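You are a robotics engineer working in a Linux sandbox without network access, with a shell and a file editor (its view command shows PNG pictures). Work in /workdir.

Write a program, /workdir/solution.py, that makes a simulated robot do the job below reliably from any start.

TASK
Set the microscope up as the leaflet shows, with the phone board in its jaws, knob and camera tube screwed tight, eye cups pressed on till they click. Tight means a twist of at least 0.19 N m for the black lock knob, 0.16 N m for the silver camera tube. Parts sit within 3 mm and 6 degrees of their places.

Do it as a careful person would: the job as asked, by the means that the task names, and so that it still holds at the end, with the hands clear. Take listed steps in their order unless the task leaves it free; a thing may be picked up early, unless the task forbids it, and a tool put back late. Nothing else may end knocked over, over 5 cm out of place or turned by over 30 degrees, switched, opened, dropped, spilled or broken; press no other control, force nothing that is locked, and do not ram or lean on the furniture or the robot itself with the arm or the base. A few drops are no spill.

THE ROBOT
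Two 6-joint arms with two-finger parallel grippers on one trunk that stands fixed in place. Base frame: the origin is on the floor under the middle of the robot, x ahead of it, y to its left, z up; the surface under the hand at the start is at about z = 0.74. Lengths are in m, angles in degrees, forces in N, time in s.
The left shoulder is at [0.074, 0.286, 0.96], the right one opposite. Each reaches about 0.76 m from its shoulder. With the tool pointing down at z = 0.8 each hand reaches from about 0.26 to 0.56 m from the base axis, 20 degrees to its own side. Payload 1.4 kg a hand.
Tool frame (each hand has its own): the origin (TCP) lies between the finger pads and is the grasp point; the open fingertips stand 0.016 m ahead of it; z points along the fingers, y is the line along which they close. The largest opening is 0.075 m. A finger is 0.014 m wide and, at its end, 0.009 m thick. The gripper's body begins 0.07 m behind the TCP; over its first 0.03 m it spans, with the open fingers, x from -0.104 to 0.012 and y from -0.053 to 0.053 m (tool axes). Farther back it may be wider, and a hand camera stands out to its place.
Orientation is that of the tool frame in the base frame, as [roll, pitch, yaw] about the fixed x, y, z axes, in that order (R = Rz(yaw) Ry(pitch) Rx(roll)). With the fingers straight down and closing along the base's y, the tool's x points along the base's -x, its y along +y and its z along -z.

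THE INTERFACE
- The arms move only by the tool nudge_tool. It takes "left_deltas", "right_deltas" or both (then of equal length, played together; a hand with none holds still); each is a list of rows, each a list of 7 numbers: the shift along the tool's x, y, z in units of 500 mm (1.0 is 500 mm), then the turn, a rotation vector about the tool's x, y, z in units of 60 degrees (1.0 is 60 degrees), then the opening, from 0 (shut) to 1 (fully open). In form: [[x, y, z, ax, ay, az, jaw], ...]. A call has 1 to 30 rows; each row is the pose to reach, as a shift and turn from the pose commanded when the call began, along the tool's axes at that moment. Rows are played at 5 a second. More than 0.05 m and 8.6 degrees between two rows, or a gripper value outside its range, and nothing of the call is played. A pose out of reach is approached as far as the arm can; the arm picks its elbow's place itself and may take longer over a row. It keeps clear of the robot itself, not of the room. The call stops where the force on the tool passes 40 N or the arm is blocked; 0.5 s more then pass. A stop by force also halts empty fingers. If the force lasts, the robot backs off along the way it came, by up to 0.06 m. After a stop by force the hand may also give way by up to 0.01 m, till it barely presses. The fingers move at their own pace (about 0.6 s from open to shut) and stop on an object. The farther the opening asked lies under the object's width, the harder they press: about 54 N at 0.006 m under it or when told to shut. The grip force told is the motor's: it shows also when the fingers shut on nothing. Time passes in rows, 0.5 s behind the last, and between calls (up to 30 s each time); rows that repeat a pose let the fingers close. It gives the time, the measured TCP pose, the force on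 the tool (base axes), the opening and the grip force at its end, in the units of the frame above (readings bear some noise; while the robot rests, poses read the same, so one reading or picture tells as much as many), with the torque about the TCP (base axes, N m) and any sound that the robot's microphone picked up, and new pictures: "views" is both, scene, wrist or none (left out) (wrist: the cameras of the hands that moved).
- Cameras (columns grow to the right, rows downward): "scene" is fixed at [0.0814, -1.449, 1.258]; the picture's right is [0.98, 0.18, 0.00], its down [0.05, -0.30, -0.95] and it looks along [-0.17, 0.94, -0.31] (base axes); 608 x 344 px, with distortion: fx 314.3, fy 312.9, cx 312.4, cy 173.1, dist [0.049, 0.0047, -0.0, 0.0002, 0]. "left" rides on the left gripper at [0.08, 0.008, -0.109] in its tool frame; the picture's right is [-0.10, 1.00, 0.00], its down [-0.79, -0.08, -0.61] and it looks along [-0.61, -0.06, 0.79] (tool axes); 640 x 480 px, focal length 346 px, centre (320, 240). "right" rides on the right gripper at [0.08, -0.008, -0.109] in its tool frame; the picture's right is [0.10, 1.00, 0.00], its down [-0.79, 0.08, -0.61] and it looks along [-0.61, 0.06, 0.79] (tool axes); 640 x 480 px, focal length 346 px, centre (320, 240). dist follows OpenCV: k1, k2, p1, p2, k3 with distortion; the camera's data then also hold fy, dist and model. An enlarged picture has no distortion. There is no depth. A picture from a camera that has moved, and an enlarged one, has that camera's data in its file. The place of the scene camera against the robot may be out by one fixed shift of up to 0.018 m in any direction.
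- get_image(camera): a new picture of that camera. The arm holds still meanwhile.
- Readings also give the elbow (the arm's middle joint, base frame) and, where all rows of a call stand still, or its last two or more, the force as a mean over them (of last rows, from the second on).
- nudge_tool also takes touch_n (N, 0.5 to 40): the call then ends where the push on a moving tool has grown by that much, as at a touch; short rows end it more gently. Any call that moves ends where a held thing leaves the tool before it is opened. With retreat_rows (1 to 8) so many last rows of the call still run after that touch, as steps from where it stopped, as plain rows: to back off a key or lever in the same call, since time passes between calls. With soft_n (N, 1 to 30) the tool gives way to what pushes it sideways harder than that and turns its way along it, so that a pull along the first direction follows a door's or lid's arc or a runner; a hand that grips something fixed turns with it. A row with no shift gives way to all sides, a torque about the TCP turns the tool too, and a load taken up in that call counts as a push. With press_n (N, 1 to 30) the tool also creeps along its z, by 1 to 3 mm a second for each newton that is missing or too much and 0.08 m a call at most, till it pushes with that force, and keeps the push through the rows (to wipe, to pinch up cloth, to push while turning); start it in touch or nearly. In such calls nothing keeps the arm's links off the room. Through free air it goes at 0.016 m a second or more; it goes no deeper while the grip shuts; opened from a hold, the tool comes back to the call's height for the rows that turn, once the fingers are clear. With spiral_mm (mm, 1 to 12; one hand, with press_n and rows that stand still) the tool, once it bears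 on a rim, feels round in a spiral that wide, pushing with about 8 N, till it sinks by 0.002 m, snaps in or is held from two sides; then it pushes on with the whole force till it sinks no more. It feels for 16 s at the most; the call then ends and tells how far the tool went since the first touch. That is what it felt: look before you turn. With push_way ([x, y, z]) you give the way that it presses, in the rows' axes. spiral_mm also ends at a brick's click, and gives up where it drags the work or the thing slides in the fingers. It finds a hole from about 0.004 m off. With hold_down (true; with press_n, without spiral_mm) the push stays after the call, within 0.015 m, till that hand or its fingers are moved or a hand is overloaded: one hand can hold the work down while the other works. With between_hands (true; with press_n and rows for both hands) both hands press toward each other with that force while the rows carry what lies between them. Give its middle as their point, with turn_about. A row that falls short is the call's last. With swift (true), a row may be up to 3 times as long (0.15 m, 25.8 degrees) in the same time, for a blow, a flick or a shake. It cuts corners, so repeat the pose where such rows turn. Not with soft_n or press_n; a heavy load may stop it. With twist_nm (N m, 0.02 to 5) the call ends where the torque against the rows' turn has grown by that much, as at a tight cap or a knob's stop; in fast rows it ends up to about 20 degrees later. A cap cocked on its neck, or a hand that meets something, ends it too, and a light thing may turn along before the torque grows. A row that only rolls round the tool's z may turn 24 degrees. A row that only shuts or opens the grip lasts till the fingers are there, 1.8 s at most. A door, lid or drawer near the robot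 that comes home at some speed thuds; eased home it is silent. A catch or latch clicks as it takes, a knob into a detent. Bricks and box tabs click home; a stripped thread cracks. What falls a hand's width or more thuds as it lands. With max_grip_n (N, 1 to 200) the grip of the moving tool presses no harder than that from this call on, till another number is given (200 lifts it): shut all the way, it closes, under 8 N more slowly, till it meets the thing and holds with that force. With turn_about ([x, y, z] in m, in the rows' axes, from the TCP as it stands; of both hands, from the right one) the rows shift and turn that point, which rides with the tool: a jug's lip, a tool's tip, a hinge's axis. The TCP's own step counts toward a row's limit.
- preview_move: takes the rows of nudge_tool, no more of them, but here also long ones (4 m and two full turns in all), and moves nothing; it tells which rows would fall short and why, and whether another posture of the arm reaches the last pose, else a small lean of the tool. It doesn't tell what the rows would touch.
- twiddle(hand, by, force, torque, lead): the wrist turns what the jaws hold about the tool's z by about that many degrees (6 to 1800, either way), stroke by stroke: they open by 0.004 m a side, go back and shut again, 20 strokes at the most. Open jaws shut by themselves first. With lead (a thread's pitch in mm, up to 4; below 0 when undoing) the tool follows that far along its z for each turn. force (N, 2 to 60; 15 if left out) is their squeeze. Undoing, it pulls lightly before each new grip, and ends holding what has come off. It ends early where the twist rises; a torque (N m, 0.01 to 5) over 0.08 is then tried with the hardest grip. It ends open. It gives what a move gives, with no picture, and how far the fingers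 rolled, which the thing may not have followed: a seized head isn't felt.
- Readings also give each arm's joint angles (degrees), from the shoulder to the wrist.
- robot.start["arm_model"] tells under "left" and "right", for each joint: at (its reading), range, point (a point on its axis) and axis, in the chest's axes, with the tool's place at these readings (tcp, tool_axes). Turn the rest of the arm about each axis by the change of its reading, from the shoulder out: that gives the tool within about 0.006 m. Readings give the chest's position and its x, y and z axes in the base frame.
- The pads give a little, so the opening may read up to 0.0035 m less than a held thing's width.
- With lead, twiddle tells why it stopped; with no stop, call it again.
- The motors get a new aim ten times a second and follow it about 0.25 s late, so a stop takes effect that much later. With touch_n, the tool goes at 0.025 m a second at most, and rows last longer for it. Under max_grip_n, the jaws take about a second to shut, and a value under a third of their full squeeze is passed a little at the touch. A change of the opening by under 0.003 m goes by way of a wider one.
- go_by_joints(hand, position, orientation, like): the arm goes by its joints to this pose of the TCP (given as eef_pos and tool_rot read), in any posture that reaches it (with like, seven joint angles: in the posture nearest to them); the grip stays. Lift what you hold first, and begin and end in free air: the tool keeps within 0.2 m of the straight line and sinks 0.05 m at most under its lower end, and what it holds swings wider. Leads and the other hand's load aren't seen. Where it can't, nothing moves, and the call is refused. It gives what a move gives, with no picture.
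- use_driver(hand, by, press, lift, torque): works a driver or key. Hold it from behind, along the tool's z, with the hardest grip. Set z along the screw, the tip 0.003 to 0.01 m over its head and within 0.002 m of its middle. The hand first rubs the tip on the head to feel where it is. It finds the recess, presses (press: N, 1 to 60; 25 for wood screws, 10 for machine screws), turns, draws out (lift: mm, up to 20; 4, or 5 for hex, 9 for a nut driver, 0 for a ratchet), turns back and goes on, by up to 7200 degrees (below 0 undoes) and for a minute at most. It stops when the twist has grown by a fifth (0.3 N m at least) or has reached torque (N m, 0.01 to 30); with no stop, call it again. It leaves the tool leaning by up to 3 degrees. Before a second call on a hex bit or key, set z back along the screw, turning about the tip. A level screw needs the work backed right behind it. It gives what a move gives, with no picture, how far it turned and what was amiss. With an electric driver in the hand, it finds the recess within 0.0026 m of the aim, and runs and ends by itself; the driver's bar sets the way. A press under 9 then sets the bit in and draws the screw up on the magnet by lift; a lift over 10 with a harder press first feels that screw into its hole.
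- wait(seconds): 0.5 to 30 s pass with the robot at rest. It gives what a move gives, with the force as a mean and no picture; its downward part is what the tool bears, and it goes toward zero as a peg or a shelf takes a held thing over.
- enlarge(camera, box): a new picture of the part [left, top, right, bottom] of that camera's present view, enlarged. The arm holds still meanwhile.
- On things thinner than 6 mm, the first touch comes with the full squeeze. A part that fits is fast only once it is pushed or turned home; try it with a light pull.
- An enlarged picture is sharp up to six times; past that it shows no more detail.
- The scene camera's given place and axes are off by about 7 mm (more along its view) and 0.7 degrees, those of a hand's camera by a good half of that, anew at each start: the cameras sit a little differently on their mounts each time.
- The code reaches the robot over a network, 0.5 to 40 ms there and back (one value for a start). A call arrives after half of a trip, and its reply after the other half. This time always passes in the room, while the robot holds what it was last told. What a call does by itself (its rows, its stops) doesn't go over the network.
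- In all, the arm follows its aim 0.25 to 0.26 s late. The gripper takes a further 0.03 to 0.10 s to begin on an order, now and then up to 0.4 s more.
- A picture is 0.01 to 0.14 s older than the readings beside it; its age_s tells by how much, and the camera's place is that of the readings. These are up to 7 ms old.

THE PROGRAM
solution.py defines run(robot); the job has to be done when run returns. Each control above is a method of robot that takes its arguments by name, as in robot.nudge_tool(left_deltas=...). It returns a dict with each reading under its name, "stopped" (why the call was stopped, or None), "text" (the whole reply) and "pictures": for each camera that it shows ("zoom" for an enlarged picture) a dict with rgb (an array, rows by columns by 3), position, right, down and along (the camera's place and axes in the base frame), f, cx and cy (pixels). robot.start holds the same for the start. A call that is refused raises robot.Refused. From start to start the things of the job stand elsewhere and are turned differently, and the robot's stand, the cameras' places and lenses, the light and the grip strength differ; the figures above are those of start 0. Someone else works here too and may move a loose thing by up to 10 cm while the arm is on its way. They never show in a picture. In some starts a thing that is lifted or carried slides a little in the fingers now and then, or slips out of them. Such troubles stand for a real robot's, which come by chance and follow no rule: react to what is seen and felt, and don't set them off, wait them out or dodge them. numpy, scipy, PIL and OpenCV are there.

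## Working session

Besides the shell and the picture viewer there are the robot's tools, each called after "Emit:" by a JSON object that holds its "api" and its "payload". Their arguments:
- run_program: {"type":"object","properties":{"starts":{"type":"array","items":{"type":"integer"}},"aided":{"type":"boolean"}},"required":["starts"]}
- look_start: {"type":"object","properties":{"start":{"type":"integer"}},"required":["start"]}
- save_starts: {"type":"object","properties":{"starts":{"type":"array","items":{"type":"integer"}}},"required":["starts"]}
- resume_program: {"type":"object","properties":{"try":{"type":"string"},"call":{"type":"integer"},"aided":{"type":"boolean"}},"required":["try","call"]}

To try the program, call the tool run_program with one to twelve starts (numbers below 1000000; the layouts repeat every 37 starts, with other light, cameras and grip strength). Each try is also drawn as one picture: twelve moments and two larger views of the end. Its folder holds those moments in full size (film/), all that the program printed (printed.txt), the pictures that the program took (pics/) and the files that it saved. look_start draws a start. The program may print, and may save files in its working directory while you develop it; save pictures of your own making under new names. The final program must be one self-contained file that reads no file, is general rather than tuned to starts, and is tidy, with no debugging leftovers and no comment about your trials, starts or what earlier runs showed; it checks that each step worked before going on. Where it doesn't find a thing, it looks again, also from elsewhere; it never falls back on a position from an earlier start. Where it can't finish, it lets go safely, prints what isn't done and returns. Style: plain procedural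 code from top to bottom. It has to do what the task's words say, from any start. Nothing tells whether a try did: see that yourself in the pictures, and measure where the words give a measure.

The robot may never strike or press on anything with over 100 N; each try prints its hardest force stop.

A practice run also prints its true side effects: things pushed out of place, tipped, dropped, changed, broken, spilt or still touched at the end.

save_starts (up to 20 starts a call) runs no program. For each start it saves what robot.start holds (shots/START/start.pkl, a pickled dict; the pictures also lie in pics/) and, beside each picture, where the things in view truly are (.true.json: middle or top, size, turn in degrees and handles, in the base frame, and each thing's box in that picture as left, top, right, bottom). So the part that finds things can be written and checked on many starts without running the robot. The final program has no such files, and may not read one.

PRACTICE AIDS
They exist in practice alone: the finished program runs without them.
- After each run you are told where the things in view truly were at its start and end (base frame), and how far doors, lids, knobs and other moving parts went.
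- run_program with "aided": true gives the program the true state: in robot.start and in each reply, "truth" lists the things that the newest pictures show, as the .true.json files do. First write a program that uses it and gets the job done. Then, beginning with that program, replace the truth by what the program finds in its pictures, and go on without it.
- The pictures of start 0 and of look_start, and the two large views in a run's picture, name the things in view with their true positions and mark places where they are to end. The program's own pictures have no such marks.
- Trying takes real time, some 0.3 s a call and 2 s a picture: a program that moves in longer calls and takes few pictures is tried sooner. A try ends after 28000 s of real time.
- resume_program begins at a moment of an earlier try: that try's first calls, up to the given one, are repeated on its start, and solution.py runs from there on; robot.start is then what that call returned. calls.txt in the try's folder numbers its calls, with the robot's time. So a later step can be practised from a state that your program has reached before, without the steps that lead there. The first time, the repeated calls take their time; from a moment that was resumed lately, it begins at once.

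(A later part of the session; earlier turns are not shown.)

```bash
cd /workdir && cat src/70_plan.py
```

```text
# ----------------------------------------------------------------------------------------------
# Planning: room for the arm, ways through the air, grasps, and stops on the way to change the grip
# ----------------------------------------------------------------------------------------------

OPENING = 0.075
PARK = np.array([-62.0, -38.0, 135.0, 22.0, 90.0, 0.0])
TRUNK = [block(125, 430, 0, 835, "black"), drum(35, 835, 1700, "black", mm(-30))] + \
    [drum(42, 835, 990, "black", mm(48, y)) for y in (300, -300)]
# Balls (link, x, y, z, radius) that enclose the arm, the gripper's body and the camera.
ARM_BALLS = [(1, 0, 0, z, 55) for z in (130, 200, 264)] + [(2, x, 0, 60, 50) for x in (60, 120, 180, 245)] + \
    [(4, 0, 0, z, 42) for z in (0, 35)] + [(6, -44, 0, z, 40) for z in (-130, -105)] + \
    [(6, x, y, -82, 24) for x in (-84, -58, -32, -7) for y in (-38, -13, 13, 38)] + \
    [(6, x, y, -66, 6) for x in (-101, 9) for y in (-54, 54)] + [(6, 80, 0, -114, 28), (6, 50, 0, -122, 20), (6, 20, 0, -125, 20)]
# The room that a finger takes up: at each z of the tool, how far back along x it reaches and how thick it is.
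FINGER_STEPS = ((16.3, -7, 7), (10, -7, 8), (4.6, -36, 9), (-4, -36, 9), (-13.3, -51, 15), (-23, -51, 16), (-33.7, -74, 21), (-48, -88, 22), (-60, -88, 22))
# Where the fingers may close on a thing: a pose between them whose y is the line of closing, the width and a price.
ACROSS = turn("z", 90)
GRIPS = {
    "plate": [(mm(z=8), 56, 0)],
    "jaw": [(mm(-3, 0, 19), 46, 0), (mm(z=15.5) @ ACROSS, 20, 0.2), (mm(-3, 0, 23) @ ACROSS, 14, 0.6)],
    "board": [(mm(-2, 0, 1.5), 36, 0)],
    "lamp": [(mm(z=z) @ line, 18, 0) for z in (38, 29) for line in (mm(), ACROSS)] + [(LAMP_HEAD @ mm(z=-7), 16, 0.8)],
    "column": [(mm(z=z) @ line, width, price) for z, price in ((122, 0), (85, 0.2)) for line, width in ((mm(), 24), (ACROSS, 30))],
    "sleeve": [(mm(z=36), 40, 0), (mm(z=36) @ ACROSS, 46, 0)],
    "arm": [(mm(z=38), 40.2, 0), (mm(0, -38, 10) @ ACROSS, 30, 0.3)],
    "knob": [(mm(z=13), 36.6, 0)],
    "body": [(mm(0, y, z) @ ACROSS, 56, 0.025 * y) for y, z in ((0, 72), (10, 72), (22, 72), (29, 76))],
    "tube": [(mm(z=21), 33.8, 0)],
    "camera": [(mm(z=41), 42, 0)],
    "eyepiece": [(mm(z=38), 30, 0)],
    "cup": [(mm(z=11), 34, 0)],
}
BACK_OFF = 0.045
NEVER = 1e3
# A way to have a thing at a station: with which hand and grasp, whether that is the present hold, and if its room is checked.
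LINK = np.dtype([("stop", int), ("hand", int), ("grasp", int), ("tool", float, (4, 4)), ("width", float), ("price", float),
                 ("held", bool), ("sure", bool)])


def reading_for(world, hand, tools):
    """The joint readings at which the tool truly has these poses."""
    q = joints_for(hand, inverse(seat_of(world, hand)) @ tools)
    return q - joint_errors(world, hand, np.median(q.reshape(-1, 6), 0))


def frames_at(world, hand, q):
    """The true frames of the links and the tool at these joint readings."""
    return seat_of(world, hand) @ np.array(link_frames(hand, q + joint_errors(world, hand, np.median(q.reshape(-1, 6), 0))))


def held_by(world, hand):
    return next((thing for thing in world["things"] if thing["on"] == hand), None)


def loose_width(width):
    return np.minimum(width + 0.016, OPENING)


@functools.cache
def finger_points():
    """Points on the skin of the shut fingers, and to which side each goes as they open."""
    points = np.array([(x, y, z) for z, back, thick in FINGER_STEPS for y in (0.6, thick)
                       for x in np.linspace(back, 6.5, int((6.5 - back) / 15) + 2)]) * MM
    return np.vstack([points, points * [1, -1, 1]]), np.repeat([[0, 0.5, 0], [0, -0.5, 0]], len(points), 0)


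def hand_balls(widths):
    """Centres in the tool's frame and radii of all that moves with the tool, at each of these openings."""
    points, sides = finger_points()
    balls = np.array([b[1:] for b in ARM_BALLS if b[0] == 6]) * MM
    centres = np.vstack([points, balls[:, :3]]) + np.reshape(widths, (-1, 1, 1)) * np.vstack([sides, 0 * balls[:, :3]])
    return centres, np.r_[np.clip(-0.06 * points[:, 2], 0, 0.003), balls[:, 3] + 0.003]


def arm_balls(frames, widths, carried=None):
    """Centres in the base frame and radii for the whole arm, with points of a carried thing, in many postures."""
    centres, radii = hand_balls(widths)
    links = [b for b in ARM_BALLS if b[0] < 6]
    parts = [apply(frames[b[0]], np.array([b[1:4]]) * MM) for b in links] + [apply(frames[6], centres)]
    radii = np.r_[[b[4] * MM + 0.005 for b in links], radii]
    if carried is not None:
        parts.append(apply(frames[6], carried))
        radii = np.r_[radii, np.zeros(len(carried))]
    return np.concatenate(parts, 1), radii


def trunk_room(hand, q, widths):
    """How far the hand keeps out of the zone round the trunk that the robot does not let it enter."""
    frames = np.array(link_frames(hand, q))
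    room, some = np.full(len(q), 0.1), np.flatnonzero(frames[6, :, 0, 3] < 0.4)
    centres, radii = hand_balls(np.broadcast_to(widths, len(q))[some])
    distances = solid_distance({"solids": [piece["solid"] for piece in TRUNK]}, apply(frames[6, some], centres))
    room[some] = (distances - np.maximum(radii + 0.032, 0.042)).min(1, initial=0.1)
    return room


def room_at(world, hand, q, widths, without=None, carried=None, far=0.04, other_at=PARK):
    """How far the arm keeps from everything in each of many postures, up to far."""
    centres, radii = arm_balls(frames_at(world, hand, q), widths, carried)
    spots, sizes = centres.reshape(-1, 3), np.tile(radii, len(q))
    room = np.minimum(spots[:, 2] - world["floor"] - sizes, far)
    low, high = np.float32(spots.T - sizes - far), np.float32(spots.T + sizes + far)

    def within(points, margin=0.0):
        (x0, y0, _), (x1, y1, z1) = np.float32(points.min(0) - margin), np.float32(points.max(0) + margin)
        return np.flatnonzero((low[2] < z1) & (high[0] > x0) & (low[0] < x1) & (high[1] > y0) & (low[1] < y1))

    others, other_radii = arm_balls(frames_at(world, HANDS[hand == "left"], other_at[None]), OPENING)
    near = within(others[0], 0.11)
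    for centre, size in zip(others[0, other_radii > 0.03], other_radii[other_radii > 0.03]) if len(near) else ():
        room[near] = np.minimum(room[near], norm(spots[near] - centre) - sizes[near] - size - 0.05)
    for thing in present(world):
        if thing is not without and thing["on"] not in HANDS:
            at, shape = place_of(world, thing), thing["shape"]
            near = within(apply(at, shape["corners"]))
            if len(near):
                room[near] = np.minimum(room[near], solid_distance(shape, apply(inverse(at), spots[near])) - sizes[near])
    trunk = trunk_room(hand, q, widths)
    return np.minimum(room.reshape(len(q), -1).min(1), np.where(trunk > 0, 3 * trunk, trunk))


def carried_points(world, hand):
    thing = held_by(world, hand)
    return thing and apply(thing["at"], thing["shape"]["skin"][:150])


def rows_between(hand, a, b, step=0.03, angle=6.5):
    """Postures on the straight line in joint space from one posture to another, a row's length apart."""
    tools = forward(hand, np.linspace(a, b, 13))
    steps = inverse(tools[:-1]) @ tools[1:]
    count = 12 * max(norm(steps[:, :3, 3]).max() / step, angle_of(steps).max() / angle)
    return np.linspace(a, b, int(count) + 2)[1:]


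def find_route(world, hand, goal):
    """Rows from the present posture to the goal by way of two raised postures, with as much room as can be had."""
    start, width, carried = world[hand]["read"], world[hand]["width"], carried_points(world, hand)
    width = max(width, world[hand]["jaw"] * OPENING)
    room_for = functools.partial(room_at, world, hand, widths=width, carried=carried, other_at=world[HANDS[hand == "left"]]["read"])
    ends = room_for(np.array([start, goal]))
    tips = forward(hand, np.array([start, goal]))[:, :3, 3]

    def leg(a, b):
        if np.abs(a - b).max() < 0.01:
            return 0.0
        q = rows_between(hand, a, b, 0.012, 4)
        gone = norm(forward(hand, q)[:, None, :3, 3] - tips)
        room = room_for(q)
        wanted = np.minimum((ends - 0.002 + 0.25 * gone).min(1), 0.035)
        return len(q) + 4e3 * max((wanted - room).max(), 0) + NEVER * (room < np.minimum(wanted, 0.008) - 0.003).any()

    usual = np.array([(0, -up, fold, up - fold, 0, 0) for up, fold in
                      ((0, 0), (5, 0), (12, 0), (25, 0), (40, 15), (65, 30), (0, -15), (-10, -40))])
    varied = np.random.default_rng(0).normal([0, -8, -18, 10, 0, 0], [12, 14, 18, 20, 15, 25], (32, 6))
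    best = (NEVER, None)
    for lifts in (usual, np.vstack([usual, varied])):
        outs, ins = (np.clip(q + lifts, np.minimum(JOINT_LOW + 4, q), np.maximum(JOINT_HIGH - 4, q)) for q in (start, goal))
        firsts, lasts = [leg(start, q) for q in outs], [leg(q, goal) for q in ins]
        for least, i, j in sorted((firsts[i] + lasts[j], i, j) for i in range(len(lifts)) for j in range(len(lifts)))[:150]:
            if least + len(rows_between(hand, outs[i], ins[j], 0.012, 4)) < best[0]:
                best = min(best, (least + leg(outs[i], ins[j]), [start, outs[i], ins[j], goal]), key=lambda pair: pair[0])
        if best[1]:
            return np.vstack([goal[None][:0]] + [rows_between(hand, a, b) for a, b in zip(best[1], best[1][1:]) if np.abs(a - b).max() > 0.01])
    return None


@functools.cache
def grasps_of(kind):
    """Tool poses in a thing's frame at which the hand can hold it, with their widths and prices."""
    tools, widths, prices = [], [], []
    for grip, width, price in GRIPS[kind]:
        for flip in (0, 180)[:1 + (KINDS[kind][1] == 1)]:
            for short, extra in ((0, 0), (5, 0.15), (9, 0.4), (11.5, 0.7), (13.5, 1.2)):
                tools.append(grip @ turn("z", flip) @ turn("y", np.arange(0, 360, 7.5)) @ mm(z=-short))
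                widths += [width * MM] * 48
                prices += [price + extra] * 48
    tools, widths, prices = np.concatenate(tools), np.array(widths), np.array(prices)
    rooms = []
    for back, opening in ((0, widths), (0, loose_width(widths)), (0.015, loose_width(widths)), (0.03, loose_width(widths))):
        centres, radii = hand_balls(opening)
        radii[:len(finger_points()[0])] = 0
        rooms.append((solid_distance(shape_of(kind), apply(tools @ shift(z=-back), centres)) - radii).min(1))
    room = np.min(rooms[1:], 0)
    free = (rooms[0] > 0) & (room > 0.0035)
    return tools[free], widths[free], (prices + np.maximum(1.4 - 200 * room, 0))[free]


def station(at, host=None, travel=0.0, way=UP, toll=0.0, twist=0):
    """A place to leave a thing: its pose, what it goes into, how deep, the way out, a price, and a turn due there."""
    return {"at": at, "host": host, "travel": travel, "way": way, "toll": toll, "twist": twist}


def posture_price(world, hand, tools, mass, least_slack):
    """A price for tool poses by how near they bring the arm to its limits and how far they lean under this load."""
    q = reading_for(world, hand, tools)
    slack = slack_of(q)
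    price = 3 / np.maximum(slack, 0.5) + 0.6 * (1 + tools[..., 2, 2]) + 0.012 * np.maximum(55 - q[..., 2], 0)
    strain = mass * norm(tools[..., :2, 2])
    price += 10 * strain ** 2 + NEVER * (strain > 0.46)
    for failed in world[hand]["failures"]:
        price += 5 * np.exp(-(norm(q - failed) / 12) ** 2) + np.exp(-(norm(q - failed) / 40) ** 2)
    return np.where(slack > least_slack, price, NEVER)


def links_at(world, thing, stops, first, grasps, widths):
    """All ways in which a hand can reach the thing at these stations, numbered from first, if only the table were there."""
    poses = np.array([stop["at"] for stop in stops])[:, None] @ likenesses(thing["kind"])
    levels, which = np.unique(poses[..., 2, :].reshape(-1, 4).round(4), axis=0, return_inverse=True)
    heights = np.einsum("li,gij->lgj", levels, grasps)
    centres, radii = hand_balls(widths + 0.008)
    lowest = (np.einsum("lgi,gbi->lgb", heights[..., :3], centres) - radii).min(2) + heights[..., 3]
    spot, grasp = np.nonzero(((lowest > TABLE - 0.002) & (heights[..., 2] < 0.2))[which.ravel()])
    tools, links = poses.reshape(-1, 4, 4)[spot] @ grasps[grasp], []
    held = (thing["on"] in HANDS) & (grasp == len(grasps) - 1)
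    for h, hand in enumerate(HANDS):
        some = np.flatnonzero(norm(tools[:, :3, 3] - shoulder_of(hand)[:3, 3]) < 0.8)
        if len(some):
            prices = posture_price(world, hand, tools[some], KINDS[thing["kind"]][2], np.where(held[some], 1.5, 3.5))
            some, prices = some[prices < NEVER], prices[prices < NEVER]
            link = np.zeros(len(some), LINK)
            link["stop"], link["hand"], link["grasp"] = first + spot[some] // poses.shape[1], h, grasp[some]
            link["tool"], link["width"], link["price"], link["held"] = tools[some], widths[grasp[some]], prices, held[some]
            links.append(link)
    return links


def room_prices(world, thing, hand, stops, links):
    """Prices for how tight it is for the hand to come to these links' poses, to grip or let go, and to leave."""
    outs, twists, hosted = (np.array(v) for v in zip(*(
        (stop["way"] * (stop["travel"] + 0.02), stop["twist"], stop["host"] is not None) for stop in (stops[k] for k in links["stop"]))))
    tools, widths, lenience = links["tool"], links["width"], 0.002 * links["held"]
    wide = np.where(hosted, widths + 0.008, loose_width(widths))
    moves = [(tools, wide, 0.0015), (tools, widths - 0.0015, 0.0012), (pose(None, outs) @ tools, widths, 0.005),
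             (tools @ shift(z=-BACK_OFF), wide, 0.005)]
    if twists.any():
        seats = np.array([stops[k]["at"] for k in links["stop"]])
        moves.append((seats @ turn("z", -twists) @ inverse(seats) @ tools, wide, 0.0015))
    prices = np.zeros(len(links))
    for poses, openings, least in moves:
        some = np.flatnonzero(prices < NEVER)
        if len(some):
            q = reading_for(world, hand, poses[some])
            room = room_at(world, hand, q, openings[some], thing, far=0.012) + lenience[some]
            prices[some] += np.where((room > least) & (slack_of(q) > 2 - 600 * lenience[some]), 0.002 / np.maximum(room, 0.001) - 1 / 6, NEVER)
    return np.maximum(prices, 0)


def free_spots(world, thing):
    """The roomiest places on the table in front of each shoulder and between them."""
    spots = np.stack(np.meshgrid(np.arange(0.26, 0.62, 0.015), np.arange(-0.5, 0.46, 0.015), [TABLE + 0.003]), -1).reshape(-1, 3)
    room = np.full(len(spots), 0.08)
    for other in present(world):
        if other is not thing and other["on"] not in HANDS:
            room = np.minimum(room, solid_distance(other["shape"], apply(inverse(place_of(world, other)), spots)) - thing["shape"]["radius"])
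    chosen = []
    for wish in ((0.36, -0.32), (0.5, -0.3), (0.34, -0.1), (0.34, 0.0), (0.5, 0.0), (0.34, 0.12), (0.36, 0.32), (0.5, 0.3)):
        best = (room - 0.2 * norm(spots[:, :2] - wish)).argmax()
        if room[best] > 0.006 and all(norm(spots[best] - spot) > 0.04 for spot in chosen):
            chosen.append(spots[best])
    return np.array(chosen).reshape(-1, 3) * [1, 1, 0] + [0, 0, TABLE]


def resting_stations(world, thing):
    """Where a thing can be set down to take it anew: on free table, or in a free hole of the tray."""
    kind, stops = thing["kind"], []
    spins = turn("z", np.arange(0, 360 / KINDS[kind][1], 30))
    spots = free_spots(world, thing)
    for rest, firmness in zip(*rest_poses(kind)):
        if kind in TOP_HEAVY or rest[2, 2] > 0.999:
            stops += [station(pose(None, spot) @ spin @ rest, toll=2 + 10 / (firmness + 2)) for spot in spots for spin in spins]
    for tray in present(world, "tray"):
        for kinds, at, _, foot in TRAY_HOLES:
            seat = tray["at"] @ mm(*at, foot)
            if kind in kinds and kind in TOP_HEAVY and \
                    all(t in (thing, tray) or overlap(world, thing["shape"], seat, t) == 0 for t in present(world)):
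                stops += [station(seat @ turn("z", spin), tray, (21 - foot) * MM, toll=4.5) for spin in (0, 90, 180, 270)]
    return stops


def least_prices(links, holds, at_stops, at_holds, tolls, grip_prices):
    """Spreads prices from stations to holds and from holds to stations; tolls are due on the way through either."""
    for _ in range(5):
        np.minimum.at(at_holds, holds, (at_stops + tolls)[links["stop"]] + links["price"])
        np.minimum.at(at_stops, links["stop"], (at_holds + grip_prices)[holds] + links["price"])
    return at_stops, at_holds


def next_move(world, thing, goals, patience=5.0):
    """What to do next to bring a thing to one of the goals: hand, station, tool pose and width, or None.

    It is the first link of the cheapest chain of stations and holds. Only links that may matter are checked for room."""
    grasps, widths, grip_prices = grasps_of(thing["kind"])
    held = thing["on"] in HANDS
    if held:
        grasps, widths, grip_prices = np.vstack([grasps, inverse(thing["at"])[None]]), np.r_[widths, thing["width"]], np.r_[grip_prices, 0]
    stops, links, best = [], np.zeros(0, LINK), None
    for more in (lambda: [station(place_of(world, thing), travel=thing["sunk"])] + goals, lambda: resting_stations(world, thing)):
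        added = more()
        if added:
            links = np.concatenate([links, *links_at(world, thing, added, len(stops), grasps, widths)])
        stops += added
        links = links[~(held & (links["stop"] == 0)) & (~links["held"] | (links["hand"] == (thing["on"] == "right")))]
        tolls, batch = np.array([stop["toll"] for stop in stops]), 60
        tolls[:1 + len(goals)] = 0
        while len(links):
            holds, prices = links["hand"] * len(grasps) + links["grasp"], np.tile(grip_prices, 2)
            from_stops, from_holds, to_stops, to_holds = (np.full(n, NEVER) for n in (len(stops), len(prices)) * 2)
            from_stops[0], from_holds[holds[links["held"]]], to_stops[1:1 + len(goals)] = NEVER * held, 0, 0
            least_prices(links, holds, from_stops, from_holds, tolls, prices)
            least_prices(links, holds, to_stops, to_holds, tolls, prices)
            k = links["stop"]
            taking, leaving = from_stops[k] + to_holds[holds], from_holds[holds] + to_stops[k]
            totals = links["price"] + tolls[k] + prices[holds] + np.minimum(taking, leaving)
            order = np.argsort(totals)[:(totals < NEVER).sum()]
            if not len(order):
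                break
            if links["sure"][totals < totals.min() + 1e-6].all():
                link = links[next(n for n in order if (links["held"][n] if held else k[n] == 0))]
                best = {"hand": HANDS[link["hand"]], "station": stops[link["stop"]], "tool": link["tool"], "width": link["width"], "price": totals.min()}
                break
            unsure, batch = order[~links["sure"][order]], min(2 * batch, 1000)
            unsure = np.r_[unsure[k[unsure] <= len(goals)][:batch], unsure[k[unsure] > len(goals)][:batch // 2]]
            for h, hand in enumerate(HANDS):
                if len(some := unsure[links["hand"][unsure] == h]):
                    links["price"][some] += room_prices(world, thing, hand, stops, links[some])
            links["sure"][unsure] = True
            links = links[links["price"] < NEVER]
        if best and best["price"] < patience or not (links["stop"] > 0).any() or not (held or (links["stop"] == 0).any()):
            break
    return best


def bearing(hand, place):
    way = place - shoulder_of(hand)[:3, 3]
    return np.degrees(np.arctan2(way[1], way[0]))


def viewpoints(world, hand, target, distance, azimuth=None, tilt=20.0, roll=0.0):
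    """Postures that show a point above the fingers in the hand's picture, the nearest to the wish first."""
    mount = mount_of(world, hand)
    azimuth = bearing(hand, target) if azimuth is None else azimuth
    far, around, lean, spin = (v.ravel() for v in np.meshgrid([1, 0.88, 0.76, 1.15], np.arange(-60, 61, 20.0),
                                                              np.arange(-10, 66, 5.0), [-40, -20, 0, 20, 40]))
    cameras = pose(None, target) @ turn("z", azimuth + around) @ \
        turn("y", 180 - lean) @ turn("z", 90 + roll + spin) @ shift(z=-distance * far) @ turn("x", -20)
    q = reading_for(world, hand, cameras @ inverse(mount))
    price = 8 * np.abs(1 - far) + np.abs(around) / 40 + np.abs(lean - tilt) / 20 + np.abs(spin) / 40
    q = q[np.argsort(price)]
    return q[slack_of(q) > 3][:120]
```

```bash
cd /workdir && cat src/80_move.py src/90_run.py
```

```text
# ----------------------------------------------------------------------------------------------
# Moving: rows are worked out in joint space, with the joints' friction and sag made up for
# ----------------------------------------------------------------------------------------------

SOFTNESS = np.array([0.75, 0.75, 0.75, 5.2, 5.4, 5.7])  # degrees that each joint yields to a N m


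class Trouble(Exception):
    """A step did not go as it should."""


def hear(world, reply):
    world["clicked"] |= any(sound in str(reply.get("heard")) for sound in ("snap", "click"))
    for hand in HANDS:
        note_joints(world, hand, joints_for(hand, tool_read(reply, hand)))
        world[hand].update(width=reply[hand + "_width"], torque=np.array(reply[hand + "_wrist_torque"]))
    return reply


def sag_of(world, hand, q):
    """By how many degrees the load in the hand pulls the joints down."""
    return SOFTNESS * (weight_torques(hand, q, world[hand]["load"]) - weight_torques(hand, q)) + world[hand]["droop"]


def lag_of(world, hand, q):
    """By how many degrees the joints trail their aims; their friction grows with the weight that they bear."""
    torques = np.abs(weight_torques(hand, q, world[hand]["load"]))
    return world[hand]["lag"] + np.array([0, 0.09, 0.1, 0, 0, 0]) * torques


def play(world, hand, aims, **options):
    """Sends the arm through these joint aims, one to a row; gives the last reply."""
    arm = world[hand]
    aims = np.vstack([arm["aim"], *aims])
    steps = inverse(forward(hand, aims[:-1])) @ forward(hand, aims[1:])
    pieces = np.int32(np.maximum(norm(steps[:, :3, 3]) / 0.046, angle_of(steps) / 8.2)) + 1
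    aims = np.vstack([np.linspace(a, b, n + 1)[1:] for a, b, n in zip(aims, aims[1:], pieces)])
    while len(aims):
        steps = inverse(forward(hand, arm["aim"])) @ forward(hand, aims[:30])
        count = max(1, int(np.cumprod(angle_of(steps) < 150).sum()))
        rows = np.c_[steps[:, :3, 3] / 0.5, Rotation.from_matrix(steps[:, :3, :3]).as_rotvec(degrees=True) / 60,
                     np.full(len(steps), arm["jaw"])]
        reply = hear(world, world["robot"].nudge_tool(**{hand + "_deltas": rows[:count].tolist()}, **options))
        if reply["stopped"]:
            for each in HANDS:
                world[each].update(aim=world[each]["read"] - sag_of(world, each, world[each]["read"]), adrift=True)
            break
        arm["aim"], aims = aims[count - 1], aims[count:]
    return reply


def jump(world, hand, q):
    """An absolute move to a posture near by. It sets the arm's aim anew, which is not known after a stop."""
    arm = world[hand]
    aim = q - sag_of(world, hand, q)
    tool = forward(hand, aim)
    try:
        hear(world, world["robot"].go_by_joints(
            hand=hand, position=tool[:3, 3].tolist(), like=np.insert(aim, 2, 0).tolist(),
            orientation=Rotation.from_matrix(tool[:3, :3]).as_euler("xyz", degrees=True).tolist()))
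        arm.update(aim=aim, adrift=False)
    except world["robot"].Refused:
        pass


def set_jaws(world, hand, width, **options):
    world[hand]["jaw"] = float(np.clip(width / OPENING, 0, 1))
    return play(world, hand, [world[hand]["aim"]] * 4, **options)


def travel(world, hand, goal):
    """Goes through free air to a posture, once the other arm is out of the way."""
    arm, other = world[hand], HANDS[hand == "left"]
    if goal is not PARK and np.abs(world[other]["read"] - PARK).max() > 5:
        travel(world, other, PARK)
        world[other]["adrift"] = True
    for attempt in range(3):
        rows = find_route(world, hand, goal)
        if rows is None:
            break
        if arm["adrift"] and len(rows):
            skipped = min(3 * attempt, len(rows) - 1)
            jump(world, hand, rows[skipped] if skipped else arm["read"])
            rows = rows[skipped:]
        rows = np.vstack([arm["read"], rows])
        if len(rows) > 3:
            rows = np.vstack([rows[0], 0.65 * rows[0] + 0.35 * rows[1], rows[1:-1], 0.35 * rows[-2] + 0.65 * rows[-1], rows[-1]])
        ahead = np.diff(rows, axis=0)
        aims = rows[1:] + lag_of(world, hand, goal) * np.clip(ahead / 0.1, -1, 1) * 0.7 - [sag_of(world, hand, q) for q in rows[1:]]
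        if len(aims):
            play(world, hand, aims)
        if not arm["adrift"]:
            learn_droop(arm, goal, 1)
            if np.abs(arm["read"] - goal).max() < 3:
                return
        arm["adrift"] = True
    arm["failures"].append(goal)
    raise Trouble("the arm found no free way")


def run_up(lag, aim, way):
    """Rows that back the joints off and bring them to their aim at a steady pace, which friction upsets least."""
    pace = np.array([0.2, 0.5, 0.5, 0.5, 0.5, 0.5])
    return [aim - way * back for back in [2 * lag + 3.2 * pace] * 2 + [2 * pace, pace, 0]]


def learn_lag(arm, goal, way):
    """After a move through free air: joints that fell short of their goal trail more than was thought."""
    if arm["load"][0] < 0.15:
        arm["lag"] += 0.12 * np.clip(way * (goal - arm["read"]), -0.5, 0.5)
    learn_droop(arm, goal, np.abs(way))


def learn_droop(arm, goal, moved):
    """With a heavy load, what these joints missed their goal by is mostly its doing."""
    mass = arm["load"][0]
    arm["droop"] = np.clip(arm["droop"] + min(mass, 0.5) * moved * (arm["read"] - goal), -4 * mass, 4 * mass)


def follow(world, hand, tools, from_afar=False, **options):
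    """Takes the tool truly through these poses, a row to each after the first."""
    arm, q = world[hand], reading_for(world, hand, tools)
    ways = np.sign(np.diff(q, axis=0)) * (np.ptp(q, axis=0) > 0.12)
    sag, lag = sag_of(world, hand, q[-1]), lag_of(world, hand, q[-1])
    lead = [q[0] + ways[0] * lag - sag]
    if from_afar:
        ways = np.where(ways == 0, 1, ways)
        lead = run_up(lag, q[0] + ways[0] * lag - sag, ways[0])
    lead = list(rows_between(hand, arm["aim"], lead[0], 0.02, 5)) + lead[1:]
    reply = play(world, hand, lead + list(q[1:] + ways * lag - sag), **options)
    if from_afar and not arm["load"][0]:
        learn_lag(arm, q[-1], ways[-1])
    return reply


def glide(world, hand, start, end, pace=0.006, from_afar=False, **options):
    """A straight move of the tool at so many metres a row, which slows down at its end."""
    twist = to_twist(inverse(start) @ end)
    step = 1 / max(norm(twist[:3]) / pace, np.degrees(norm(twist[3:])) / 3, 1)
    slow = min(step, 0.55 / (np.ptp(reading_for(world, hand, np.array([start, end])), axis=0).max() + 1e-6))
    parts = np.r_[np.linspace(0, 1 - 2 * slow, int(1 / step) + 2), 1 - slow, 1] if slow < 0.25 else np.linspace(0, 1, int(1 / slow) + 2)
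    return follow(world, hand, np.array([start @ from_twist(twist * part) for part in parts]), from_afar, **options)


def trim(world, hand, tool):
    """Moves the joints that are farthest from where they should be for this pose."""
    arm = world[hand]
    off = reading_for(world, hand, tool) - arm["read"]
    aim = arm["read"] + (off + np.sign(off) * lag_of(world, hand, arm["read"])) * (np.abs(off) > 0.2) - sag_of(world, hand, arm["read"])
    play(world, hand, [aim - 0.6 * off, aim])


def press(world, hand, touching, point, force):
    """From this posture, in which the tool or its load touches something, presses on a point with a force (N)."""
    torques = np.r_[force, np.cross(point, force)] @ joint_motions(hand, touching)[0]
    aim = touching + SOFTNESS * torques + np.clip(torques / 0.3, -1, 1) * lag_of(world, hand, touching)
    play(world, hand, np.linspace(world[hand]["aim"], aim - sag_of(world, hand, touching), 4)[1:])


def withdraw(world, hand, way, pace=0.008):
    """A straight move from where the tool stands by this shift in the base frame."""
    tool = tool_of(world, hand)
    return glide(world, hand, tool, pose(None, way) @ tool, pace)


def line_up(world, hand, tool, corners, way, play_left):
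    """Sets the other joints so that the shoulder alone will bring these points of the tool to their places.

    Gives the shoulder's reading for that and by how much the points will then miss across the way."""
    arm = world[hand]
    goal = reading_for(world, hand, tool)
    points = apply(tool, corners)
    motions = np.radians(joint_motions(hand, goal)[0])
    slopes = motions[:3] + np.cross(motions[3:].T, points[:, None]).transpose(0, 2, 1)
    centre = slopes.mean(0)
    sides = np.where(np.linalg.solve(motions, np.r_[-way, 0, 0, 0]) < 0, -1.0, 1.0)
    for attempt in range(9):
        off = arm["read"] - goal
        off[1] = 0
        off[1] = -(way @ centre @ off) / (way @ centre[:, 1])
        misses = slopes @ off
        miss = norm(misses - np.outer(misses @ way, way)).max()
        allowed = play_left * (1 + attempt / 8)
        if (miss < allowed and np.abs(off[3:]).max() < 0.8) or attempt == 8:
            return goal[1] + off[1], miss
        swing = norm(np.moveaxis(slopes - centre, 2, 0)).max(1) * np.abs(off)
        redo = np.r_[[False] * 3, ((swing > 0.5 * allowed) | (np.abs(off) > 0.6))[3:]]
        wrist = off[3:] * ~redo[3:]
        wanted = goal + np.r_[-np.linalg.solve(centre[:, :3], centre[:, 3:] @ wrist), wrist]
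        redo[[0, 2]] = np.abs(arm["read"] - wanted)[[0, 2]] * norm(centre.T)[[0, 2]] > 0.35 * allowed
        redo[0] |= not redo.any()
        lag = lag_of(world, hand, goal)
        aim = np.where(redo, wanted + sides * lag, arm["read"]) - sag_of(world, hand, goal)
        play(world, hand, run_up(lag, aim, sides * redo))
        learn_lag(arm, wanted, sides * redo)


def take_view(world, hand):
    arm = world[hand]
    reply = play(world, hand, [arm["aim"]] * 2, views="wrist")
    return dict(make_view(reply["pictures"][hand], camera_of(world, hand)), hand=hand, width=arm["width"], q=arm["read"])


def view_from(world, hand, postures):
    """A list with a picture from the first of these postures that the arm gets to; it is empty if there is none."""
    if len(postures):
        postures = postures[room_at(world, hand, postures, world[hand]["width"], carried=carried_points(world, hand)) > 0.03]
    for q in postures[:2]:
        try:
            travel(world, hand, q)
            return [take_view(world, hand)]
        except Trouble:
            continue
    return []


def view_of(world, hand, target, *wish):
    return view_from(world, hand, viewpoints(world, hand, target, *wish))


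# ----------------------------------------------------------------------------------------------
# The leaflet's steps
# ----------------------------------------------------------------------------------------------

EYE_TUBES = [BODY_HEAD @ mm(x, 0, -22) for x in (30, -30)]
# The part, what it goes on, its seats there, and how many millimetres it slides in.
STEPS = [
    ("plate", "base", [mm(0, -33.5, 20)], 4.2),
    ("jaw", "plate", [turn("z", spin) @ mm(-39.4, 0, 1) for spin in (0, 180)], 9),
    ("board", "plate", [mm(z=19)], 9),
    ("lamp", "base", [mm(x, 33.5, 21) for x in (72, -72)], 17),
    ("column", "base", [mm(0, 71.5, 20)], 46),
    ("sleeve", "column", [mm(z=46)], 100),
    ("arm", "column", [mm(z=94)], 52),
    ("knob", "column", [mm(z=152)], 2),
    ("body", "arm", [mm(0, -105, -24.8)], 44.5),
    ("tube", "body", [mm(0, 20, 93)], 4.5),
    ("camera", "tube", [mm(z=14)], 20),
    ("eyepiece", "body", EYE_TUBES, 22),
    ("cup", "eyepiece", [mm(z=45.5)], 6.5),
]


def free_seats(world, kind, host_kind, poses):
    return [(host, at) for host in world["things"] if host["kind"] == host_kind for at in poses
            if not any(t["fitted"] and t["on"] is host and t["kind"] == kind and misfit(t, at)[0] < 0.01 for t in world["things"])]


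def do_step(world, kind, host_kind, poses, depth):
    """Fits all parts of a kind, trying again after each trouble."""
    troubles = 0
    while parts := [t for t in world["things"] if t["kind"] == kind and not t["fitted"]]:
        try:
            fit_one(world, parts, free_seats(world, kind, host_kind, poses), depth * MM)
        except Trouble as trouble:
            print(f"Trying again: {trouble}.")
            troubles += 1
            if troubles > 3 or "no way" in str(trouble):
                raise


def run(robot):
    world = new_world(robot)
    try:
        survey(world)
        for step in STEPS:
            do_step(world, *step)
    except Trouble as trouble:
        print(f"Not done: {trouble}.")
```

```bash
cd /workdir && cat src/85_work.py
```

```text
# ----------------------------------------------------------------------------------------------
# Working: finding, picking up, fitting and checking
# ----------------------------------------------------------------------------------------------

BENCH = ((0.14, 0.76), (-0.66, 0.58))
SURROUNDINGS = ((0.3, 0.95), (-0.5, 0.8))
PARTS = tuple(GRIPS)
# Postures from which the two arms' cameras together see each place on the bench from several sides.
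LOOKOUTS = np.array([(-10, -4, 98, 48, 90, 0), (-34, 4, 94, 79, 91, -74), (-6, 18, 85, 74, 108, -96), (10, 26, 63, 80, 91, -108),
                     (39, 41, 43, 80, 93, -91), (43, 10, 86, 79, 86, 16), (25, -16, 106, 82, 96, 18), (10, 7, 94, 81, 111, 110)], float)
# How many millimetres off its aim a part may come down on its place, where that is not one.
LEEWAY = {"plate": 0.45, "jaw": 0.4, "board": 0.5, "knob": 0.6, "tube": 0.6, "column": 1.5, "sleeve": 1.3, "arm": 1.5, "body": 1.5}
# For the threads: the twist that counts as tight (N m), and how far the part goes down as it is screwed on (mm).
THREADS = {"knob": (0.19, 7), "tube": (0.16, 4)}
STROKE_STEP, SPARE_STEPS = 7.5, 3


def sweep(world):
    """Pictures of the whole bench from well above it, with the fingers shut so that they hide less."""
    views = []
    for hand in HANDS:
        for posture in LOOKOUTS if not held_by(world, hand) else ():
            world[hand]["jaw"] = 0.0
            views += view_from(world, hand, posture - np.outer([0, 10, 20], [0, 1, 0, 0, 0, 0]))
        world[hand]["jaw"] = float(not held_by(world, hand))
    return views


def survey(world):
    """Finds all things, and learns the errors of the arms and cameras on the way."""
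    world["floor"] = TABLE + 0.17
    views = sweep(world)
    if not search(world, views, ["base"], BENCH, rough=True):
        raise Trouble("the base was not found")
    base = present(world, "base")[0]
    for hand in HANDS[::-1]:
        for aside, tilt, roll in ((0, 10, 80 * SIDE[hand]), (45 * SIDE[hand], 40, 0), (0, 10, -80 * SIDE[hand])):
            for view in view_of(world, hand, middle_of(world, base), 0.33, bearing(hand, middle_of(world, base)) + aside, tilt, roll):
                study_fingers(world, view)
                views.append(view)
    worth = -norm(np.array([v["camera"][:3, 3] for v in views]) - middle_of(world, base))
    review(world, [views[k] for k in np.argsort(-worth)], [base])
    review(world, views, search(world, views, ["tray"], BENCH, rough=True))
    review(world, views, search(world, views, ["body", "arm"], BENCH))
    find_leaflet(world, views)
    search(world, views, ["carton", "box"], SURROUNDINGS)
    review(world, views, search(world, views, PARTS, BENCH))
    world["floor"] = TABLE


def nearest_hand(place):
    return "left" if place[1] > 0 else "right"


def look_round(world, place, distance):
    """Pictures of a place from three sides, one after the other."""
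    for far, aside, tilt in ((1, 0, 15), (1.3, 50, 32), (1.2, -50, 32)):
        hand = nearest_hand(place)
        yield from view_of(world, hand, place, far * distance, bearing(hand, place) + aside, tilt)


def seen_anew(world, thing):
    """Looks at a thing from other sides; tells whether it is near where it is believed to be."""
    loosen(world, thing, *((2, 2, 3, 3) if thing["on"] else (6, 0.1, 0.1, 3)))
    return any(believable(study(world, view, [thing]).get(thing["slot"]))
               for view in look_round(world, middle_of(world, thing), 0.17 + thing["shape"]["radius"]))


def find_again(world, thing):
    """Looks for a lost thing where it last was, then round that place, and then all over the bench."""
    thing["lost"] = False
    if (thing["on"] or thing["kind"] == "base") and seen_anew(world, thing):
        return
    known, last = not np.allclose(thing["at"], np.eye(4)), middle_of(world, thing) * [1, 1, 0] + [0, 0, TABLE]
    world["floor"] = TABLE + {"base": 0.27, "column": 0.16, "body": 0.13}.get(thing["kind"], 0.07)
    thing.update(lost=True, on=None, fitted=False)
    hunt = functools.partial(search, world, kinds=[thing["kind"]], any_way=thing["kind"] != "base", rough=thing["kind"] == "base")
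    try:
        views = []
        for view in look_round(world, last, 0.3 + thing["shape"]["radius"]) if known else ():
            study(world, view)
            views.append(view)
            region = np.clip(last[:2, None] + np.array([-0.07, 0.07]) * len(views), *np.array(BENCH).T[..., None])
            if len(views) > 1 and hunt(views, region=region):
                break
        else:
            views += sweep(world)
            hunt(views, region=BENCH)
    finally:
        world["floor"] = TABLE
    if thing["lost"]:
        raise Trouble(f"the {thing['kind']} was not found")
    review(world, views, [thing])


def look_at(world, hand, *things):
    """Takes a picture and learns from it; tells for each of these things whether it is where it was believed."""
    fits = study(world, take_view(world, hand), things)
    return [believable(fits.get(thing["slot"])) for thing in things]


def grip_spread(thing, *sizes):
    """A covariance, in a held thing's axes, from deviations in mm and degrees along and about the tool's axes."""
    to_own = adjoint(inverse(thing["at"]))
    return to_own @ np.diag(np.r_[np.array(sizes[:3]) * MM, np.radians(sizes[3:])] ** 2) @ to_own.T


def let_go(world, thing, on=None):
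    hand = thing["on"]
    hand_over(world, thing, on)
    world[hand].update(load=NO_LOAD, droop=np.zeros(6))
    set_jaws(world, hand, min(thing["width"] + 0.011, OPENING))
    withdraw(world, hand, -BACK_OFF * tool_of(world, hand)[:3, 2])


def still_held(world, thing):
    """Checks the grip by its width; a thing that has gone is given up as lost."""
    hand = thing["on"]
    if world[hand]["width"] < thing["width"] - 0.006:
        hand_over(world, thing, None)
        world[hand].update(load=NO_LOAD, droop=np.zeros(6))
        thing["lost"] = True
        raise Trouble(f"the {thing['kind']} left the fingers")


def reach_round(world, thing, hand, tool, width):
    """Brings the open fingers round a thing, as this tool pose has it, after a close look; gives the pose taken."""
    arm, planned = world[hand], tool
    grasp = inverse(place_of(world, thing)) @ tool
    arm["jaw"] = float(loose_width(width) / OPENING)
    travel(world, hand, reading_for(world, hand, tool @ shift(z=-BACK_OFF)))
    loosen(world, thing, *((0.5, 0.5, 0.3, 1) if thing["on"] else (2, 0.3, 0.3, 3)))
    if not look_at(world, hand, thing)[0]:
        thing["lost"] = True
        raise Trouble(f"the {thing['kind']} is not where it was")
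    tools = place_of(world, thing) @ likenesses(thing["kind"]) @ grasp
    tool = tools[angle_of(inverse(planned) @ tools).argmin()]
    glide(world, hand, tool @ shift(z=0.008 - BACK_OFF), tool, from_afar=True)
    for slack in (1, 1.3, 2.4):
        off = to_twist(inverse(tool) @ tool_of(world, hand))
        if (np.abs(off[:3]) < slack * np.array([0.002, 0.002, 0.0014])).all():
            return tool
        if slack > 2 or norm(off[:3]) > 0.008:
            arm["failures"].append(arm["read"])
            withdraw(world, hand, -BACK_OFF * tool[:3, 2])
            thing["lost"] = True
            raise Trouble(f"the fingers did not get round the {thing['kind']}")
        trim(world, hand, tool)


def pick_up(world, thing, move):
    hand, arm = move["hand"], world[move["hand"]]
    tool = reach_round(world, thing, hand, move["tool"], move["width"])
    grasp = inverse(place_of(world, thing)) @ tool
    set_jaws(world, hand, 0, max_grip_n=25 if thing["kind"] == "board" else 200)
    if not -0.0045 < arm["width"] - move["width"] < 0.002:
        set_jaws(world, hand, loose_width(max(arm["width"], move["width"])))
        withdraw(world, hand, -BACK_OFF * tool[:3, 2])
        thing["lost"] = True
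        raise Trouble(f"the fingers did not close on the {thing['kind']} as they should")
    centred = inverse(grasp @ from_twist(to_twist(inverse(tool) @ tool_of(world, hand)) * [1, 0, 1, 0, 1, 0]))
    hand_over(world, thing, hand)
    thing.update(width=move["width"], fitted=False)
    world["spread"][slots(thing), slots(thing)] += grip_spread(thing, 0.6, 3, 0.4, 4, 1.2, 4)
    suppose(world, thing, centred, grip_spread(thing, 30, 0.25, 30, 0.5, 60, 0.5))
    arm["load"] = (KINDS[thing["kind"]][2], *apply(thing["at"], thing["shape"]["centre"]))
    withdraw(world, hand, move["station"]["way"] * (move["station"]["travel"] + 0.03), 0.006)
    check_grip(world, thing, fresh=True)


def check_grip(world, thing, *others, fresh=False):
    """Sees whether a thing has slid in the fingers, and how far; tells whether any of the others was seen."""
    still_held(world, thing)
    view = take_view(world, thing["on"])
    things = [thing] + [t for t in present(world) if t is not thing]
    wide = grip_spread(thing, 3, 0.3, 3, 0.7, 7, 0.7)
    fit = match(view, scene_of(world, view, things), 0, wide)
    slid = believable(fit) and fit["slid"] > (4 if fresh else 1.3)
    if slid:
        world["spread"][slots(thing), slots(thing)] += wide * min(fit["slid"] / 6, 1) ** 2
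    fits = study(world, view, others + (thing,) * bool(slid or fresh))
    return any(believable(fits.get(other["slot"])) for other in others)


def foot_of(thing):
    """The corners of the end with which a thing goes into its place, in its own axes."""
    at, form, half, low, _ = thing["shape"]["solids"][0]
    return apply(at, [(x * half[0], y * half[1], low) for x in (-1, 1) for y in (-1, 1)] if form == "square" else [(0, 0, low)])


def height_over(world, thing, seat):
    """How far a thing's foot is above its seat, along the seat's z."""
    return apply(inverse(seat) @ place_of(world, thing), foot_of(thing).mean(0))[2] - foot_of(thing)[0, 2]


def lower_into(world, thing, move):
    """Brings a held thing over its station and puts it in, trying beside its first aim if it meets the rim."""
    hand, stop = move["hand"], move["station"]
    arm, host, depth, way = world[hand], stop["host"], stop["travel"], stop["way"]
    seat_on_host = inverse(place_of(world, host)) @ move["tool"] @ thing["at"]
    aside = move["tool"][:3, 1]
    onward = np.cross(aside, way)

    def tool_at(height):
        return pose(None, offset) @ place_of(world, host) @ seat_on_host @ shift(z=height) @ inverse(thing["at"])

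    def height():
        return height_over(world, thing, place_of(world, host) @ seat_on_host)

    offset = np.zeros(3)
    travel(world, hand, reading_for(world, hand, tool_at(depth + 0.002)) - [0, 1.7, 0, 0, 0, 0])
    world["clicked"] = False
    for attempt, (x, y) in enumerate(((0, 0), (1.2, 0), (-1.2, 0), (0, 0.9), (0, -0.9), (2.4, 0), (-2.4, 0))):
        offset = (x * onward + y * aside) * MM
        if attempt in (0, 1, 3, 5):
            stack = stack_under(host)
            loosen(world, stack[-1], 0.3, 0.01, 0.01, 0.2)
            if not check_grip(world, thing, *stack):
                stack[-1]["lost"] = True
                raise Trouble(f"the {stack[-1]['kind']} is not where it was")
        shoulder, _ = line_up(world, hand, tool_at(depth), apply(thing["at"], foot_of(thing)), way, LEEWAY.get(thing["kind"], 1) * MM)
        aim = arm["read"] - sag_of(world, hand, arm["read"])
        steps = np.arange(arm["read"][1], shoulder + 0.5, 0.4)[1:] - arm["read"][1]
        play(world, hand, [aim + np.eye(6)[1] * (lag_of(world, hand, arm["read"])[1] + step) for step in [0, *steps]])
        glide(world, hand, tool_at(depth - 0.002), tool_at(max(depth - 0.013, -0.006)), 0.003)
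        if thing["kind"] == "cup":
            touching = arm["read"]
            for newtons in (7, 11, 16, 22, 3) if height() < 0.005 else ():
                press(world, hand, touching, place_of(world, thing)[:3, 3], -way * (3 if world["clicked"] else newtons))
            if world["clicked"] or height() < 0:
                return True
        elif height() < max(depth - 0.006, 0.3 * depth, 0.0022):
            if depth > 0.007:
                glide(world, hand, tool_at(height() - 0.002), tool_at(-0.006), 0.005)
            if height() < np.clip(0.45 * depth, 0.0022, 0.008):
                return True
        still_held(world, thing)
        glide(world, hand, tool_of(world, hand), tool_at(depth + 0.014))
    arm["failures"].append(arm["read"])
    return False


def set_down(world, thing, move):
    """Sets a held thing on the table."""
    hand, seat = move["hand"], move["tool"] @ thing["at"]
    travel(world, hand, reading_for(world, hand, shift(z=0.03) @ move["tool"]))
    check_grip(world, thing)
    tool = seat @ inverse(thing["at"])
    glide(world, hand, shift(z=0.02) @ tool, shift(z=-0.003) @ tool, 0.004, from_afar=True)
    let_go(world, thing)
    loosen(world, thing, 1.5, 1, 2, 3)
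    thing["sunk"] = 0.0
    look_at(world, hand, thing)


def misfit(thing, seat):
    """How many metres and degrees a thing on its host is from this seat."""
    off = inverse(seat) @ thing["at"]
    middle = thing["shape"]["middle"]
    return norm(apply(off, middle) - middle), angle_of(off @ likenesses(thing["kind"])).min() \
        if KINDS[thing["kind"]][1] != ROUND else angle_between(off[:3, 2], UP)


def seat_stations(world, kind, seats, depth):
    return [station(place_of(world, host) @ at, host, depth, (place_of(world, host) @ at)[:3, 2], twist=30 * (kind in THREADS))
            for host, at in seats]


def put_aside(world, thing, away_from):
    """Carries a thing to a free place on the table, well away from these places; tells whether there was a way."""
    for _ in range(6):
        goals = [stop for stop in resting_stations(world, thing) if stop["host"] is None and
                 norm(away_from - stop["at"][:3, 3]).min() > 0.17]
        move = next_move(world, thing, goals) if goals else None
        if move is None:
            return False
        carry_out(world, thing, move)
        if any(move["station"] is goal for goal in goals):
            return True
    return False


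def make_room(world, thing, goals):
    """Moves the loose part away that stands in the way of a thing; tells whether there was one."""
    ends = np.array([middle_of(world, thing), goals[0]["at"][:3, 3]])
    near = [(norm(ends - middle_of(world, t)).min(), t) for t in present(world, *PARTS) if t is not thing and not t["fitted"]]
    for distance, other in sorted(near, key=lambda pair: pair[0])[:6]:
        other["lost"] = True
        helps = distance < 0.25 and next_move(world, thing, goals)
        other["lost"] = False
        if helps and put_aside(world, other, ends):
            return True
    return False


def stroke_room(world, thing, hand, tools, width):
    """For tool poses round a thing, whether the hand can take each."""
    q = reading_for(world, hand, tools)
    free = slack_of(q) > 3
    if free.any():
        free[free] = room_at(world, hand, q[free], width, thing, far=0.01) > 0.003
    return free


def best_stroke(world, thing, seat):
    """The hand and the tool poses of a long and steady clockwise stroke on a thing at this seat."""
    grasps, widths, prices = grasps_of(thing["kind"])
    spins, best = turn("z", -np.arange(0, 360, STROKE_STEP)), (0, None, None)
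    for k in np.argsort(-np.abs(grasps[:, 2, 2])):
        worth = (0.4 - 0.6 * grasps[k, 2, 2]) * (1 - 0.3 * prices[k])
        for hand in HANDS if grasps[k, 2, 2] < -0.2 and worth * 27 > best[0] else ():
            tools = seat @ spins @ grasps[k]
            free = stroke_room(world, thing, hand, tools, loose_width(widths[k]))
            runs = np.cumprod([np.roll(free, -n) for n in range(27)], 0).sum(0)
            if worth * runs.max() > best[0] and runs.max() > SPARE_STEPS + 3:
                best = worth * runs.max(), hand, np.roll(tools, -runs.argmax(), 0)[:runs.max() - SPARE_STEPS]
    if best[1] is None:
        raise Trouble(f"no way was found to turn the {thing['kind']}")
    return best[1:]


def start_thread(world, thing):
    """Turns a held thing that rests on its thread, pressing a little, as far as the hand can go."""
    hand, at = thing["on"], place_of(world, thing)
    tools = at @ shift(z=-0.003) @ turn("z", -np.arange(0, 120, STROKE_STEP)) @ inverse(thing["at"])
    free = stroke_room(world, thing, hand, shift(z=0.003) @ tools, thing["width"])
    follow(world, hand, tools[:max(np.cumprod(free[1:]).sum() + 1, 4)])


def twist_on(world, hand, reply, seat):
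    """The torque with which a thing at this seat resists being turned clockwise, with the joints' friction in it."""
    lever = tool_of(world, hand)[:3, 3] - seat[:3, 3]
    return (reply[hand + "_wrist_torque"] + np.cross(lever, reply[hand + "_force"])) @ seat[:3, 2]


def tighten(world, hand, reply, seat, least):
    """Turns on in small steps till the twist is well over what is asked; tells whether it came to that."""
    arm = world[hand]
    for _ in range(round(SPARE_STEPS * STROKE_STEP / 1.5)):
        if twist_on(world, hand, reply, seat) > least + 0.25:
            return True
        tool = tool_of(world, hand)
        step = np.diff(reading_for(world, hand, np.array([tool, seat @ turn("z", -1.5) @ inverse(seat) @ tool])), axis=0)[0]
        reply = play(world, hand, [arm["aim"] + step / 2, arm["aim"] + step])
    return twist_on(world, hand, reply, seat) > least + 0.2


def screw_home(world, thing, seat):
    """Screws a thing that sits on its thread down to this pose on its host, stroke by stroke, till it is tight."""
    host, width, least = thing["on"], GRIPS[thing["kind"]][0][1] * MM, THREADS[thing["kind"]][0]
    hand, tools = best_stroke(world, thing, place_of(world, host) @ seat)
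    entry = slack_of(reading_for(world, hand, shift(z=0.007) @ tools @ shift(z=-BACK_OFF))).argmax()
    stroke = inverse(place_of(world, host) @ seat) @ tools
    arm, tight, away = world[hand], False, True
    for strokes_left in range(int(10 * 360 / STROKE_STEP / (len(tools) - 1)), -1, -1):
        if away:
            reach_round(world, thing, hand, shift(z=thing["at"][2, 3] - seat[2, 3]) @ tools[entry], width)
        home = place_of(world, host) @ seat
        tools = home @ stroke
        glide_round(world, hand, tools, 0)
        set_jaws(world, hand, 0, max_grip_n=200)
        gripped = abs(arm["width"] - width) < 0.003
        if gripped:
            reply = follow(world, hand, tools, twist_nm=0.33)
            if reply["stopped"] or twist_on(world, hand, reply, home) > 0.25:
                tight = tighten(world, hand, reply, home, least)
        away = tight or arm["adrift"] or not gripped or not strokes_left
        set_jaws(world, hand, loose_width(width))
        if away:
            glide_round(world, hand, tools, entry)
            withdraw(world, hand, -BACK_OFF * tool_of(world, hand)[:3, 2])
            put_thing(world, thing, seat @ mm(z=3 * (not tight)), spread_of(1, 3, 2, 2), host)
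        if tight:
            return check_place(world, thing, hand)
    raise Trouble(f"the {thing['kind']} does not get tight")


def glide_round(world, hand, tools, last):
    """Follows a row of tool poses from the one that the tool is nearest to up to the one with this number."""
    first = angle_of(inverse(tool_of(world, hand)) @ tools).argmin()
    if first != last:
        follow(world, hand, tools[np.linspace(first, last, abs(first - last) + 1).astype(int)])


def check_place(world, thing, hand):
    """Looks at a thing that has just been let go."""
    thing["lost"] = not (look_at(world, hand, thing)[0] or seen_anew(world, thing))


def carry_out(world, thing, move):
    """Picks a thing up, or leaves it at a station, as the move says."""
    stop = move["station"]
    if thing["on"] not in HANDS:
        pick_up(world, thing, move)
    elif stop["host"] is None:
        set_down(world, thing, move)
    elif lower_into(world, thing, move):
        if thing["kind"] in THREADS:
            start_thread(world, thing)
        let_go(world, thing, stop["host"])
        put_thing(world, thing, inverse(place_of(world, stop["host"])) @ stop["at"], spread_of(1, 1.5, 2, 2), stop["host"])
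        thing["sunk"] = stop["travel"]
        check_place(world, thing, move["hand"])
    else:
        raise Trouble(f"the {thing['kind']} did not go in")


def sits_at(thing, host, seat):
    """Whether a thing is at this seat; one with a thread may be anywhere along it."""
    if thing["lost"] or thing["on"] is not host:
        return False
    if thing["kind"] in THREADS:
        gap, angle = misfit(thing, seat @ shift(z=(inverse(seat) @ thing["at"])[2, 3]))
        return gap < 0.003 and angle < 6
    gap, angle = misfit(thing, seat)
    return gap < 0.002 and angle < 4


def make_fast(world, thing, seat):
    """Tightens a thing that is at its seat, if it has a thread, and counts it as fitted."""
    if thing["kind"] in THREADS:
        seat = seat @ mm(z=-THREADS[thing["kind"]][1])
        screw_home(world, thing, seat)
        if thing["lost"] or misfit(thing, seat)[0] > 0.003:
            raise Trouble(f"the {thing['kind']} is tight but not home")
    suppose(world, thing, seat, spread_of(0.3, 0.2, 0.3, 0.4))
    thing["fitted"] = True


def fit_one(world, parts, seats, depth):
    """Brings one of these parts to one of these seats, each a host and a pose on it, changing the grip if need be."""
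    for _ in range(24):
        for thing in [stack_under(seats[0][0])[-1], *parts]:
            if thing["lost"]:
                find_again(world, thing)
        for thing, (host, seat) in itertools.product(parts, seats):
            if sits_at(thing, host, seat):
                return make_fast(world, thing, seat)
        goals = seat_stations(world, parts[0]["kind"], seats, depth)
        for thing in [t for t in parts if t["on"] in HANDS] or parts:
            if move := next_move(world, thing, goals):
                carry_out(world, thing, move)
                parts = [thing]
                break
        else:
            if not make_room(world, thing, goals):
                raise Trouble(f"no way was found to bring the {thing['kind']} to its place")
    raise Trouble(f"the {parts[0]['kind']} did not get to its place")
```

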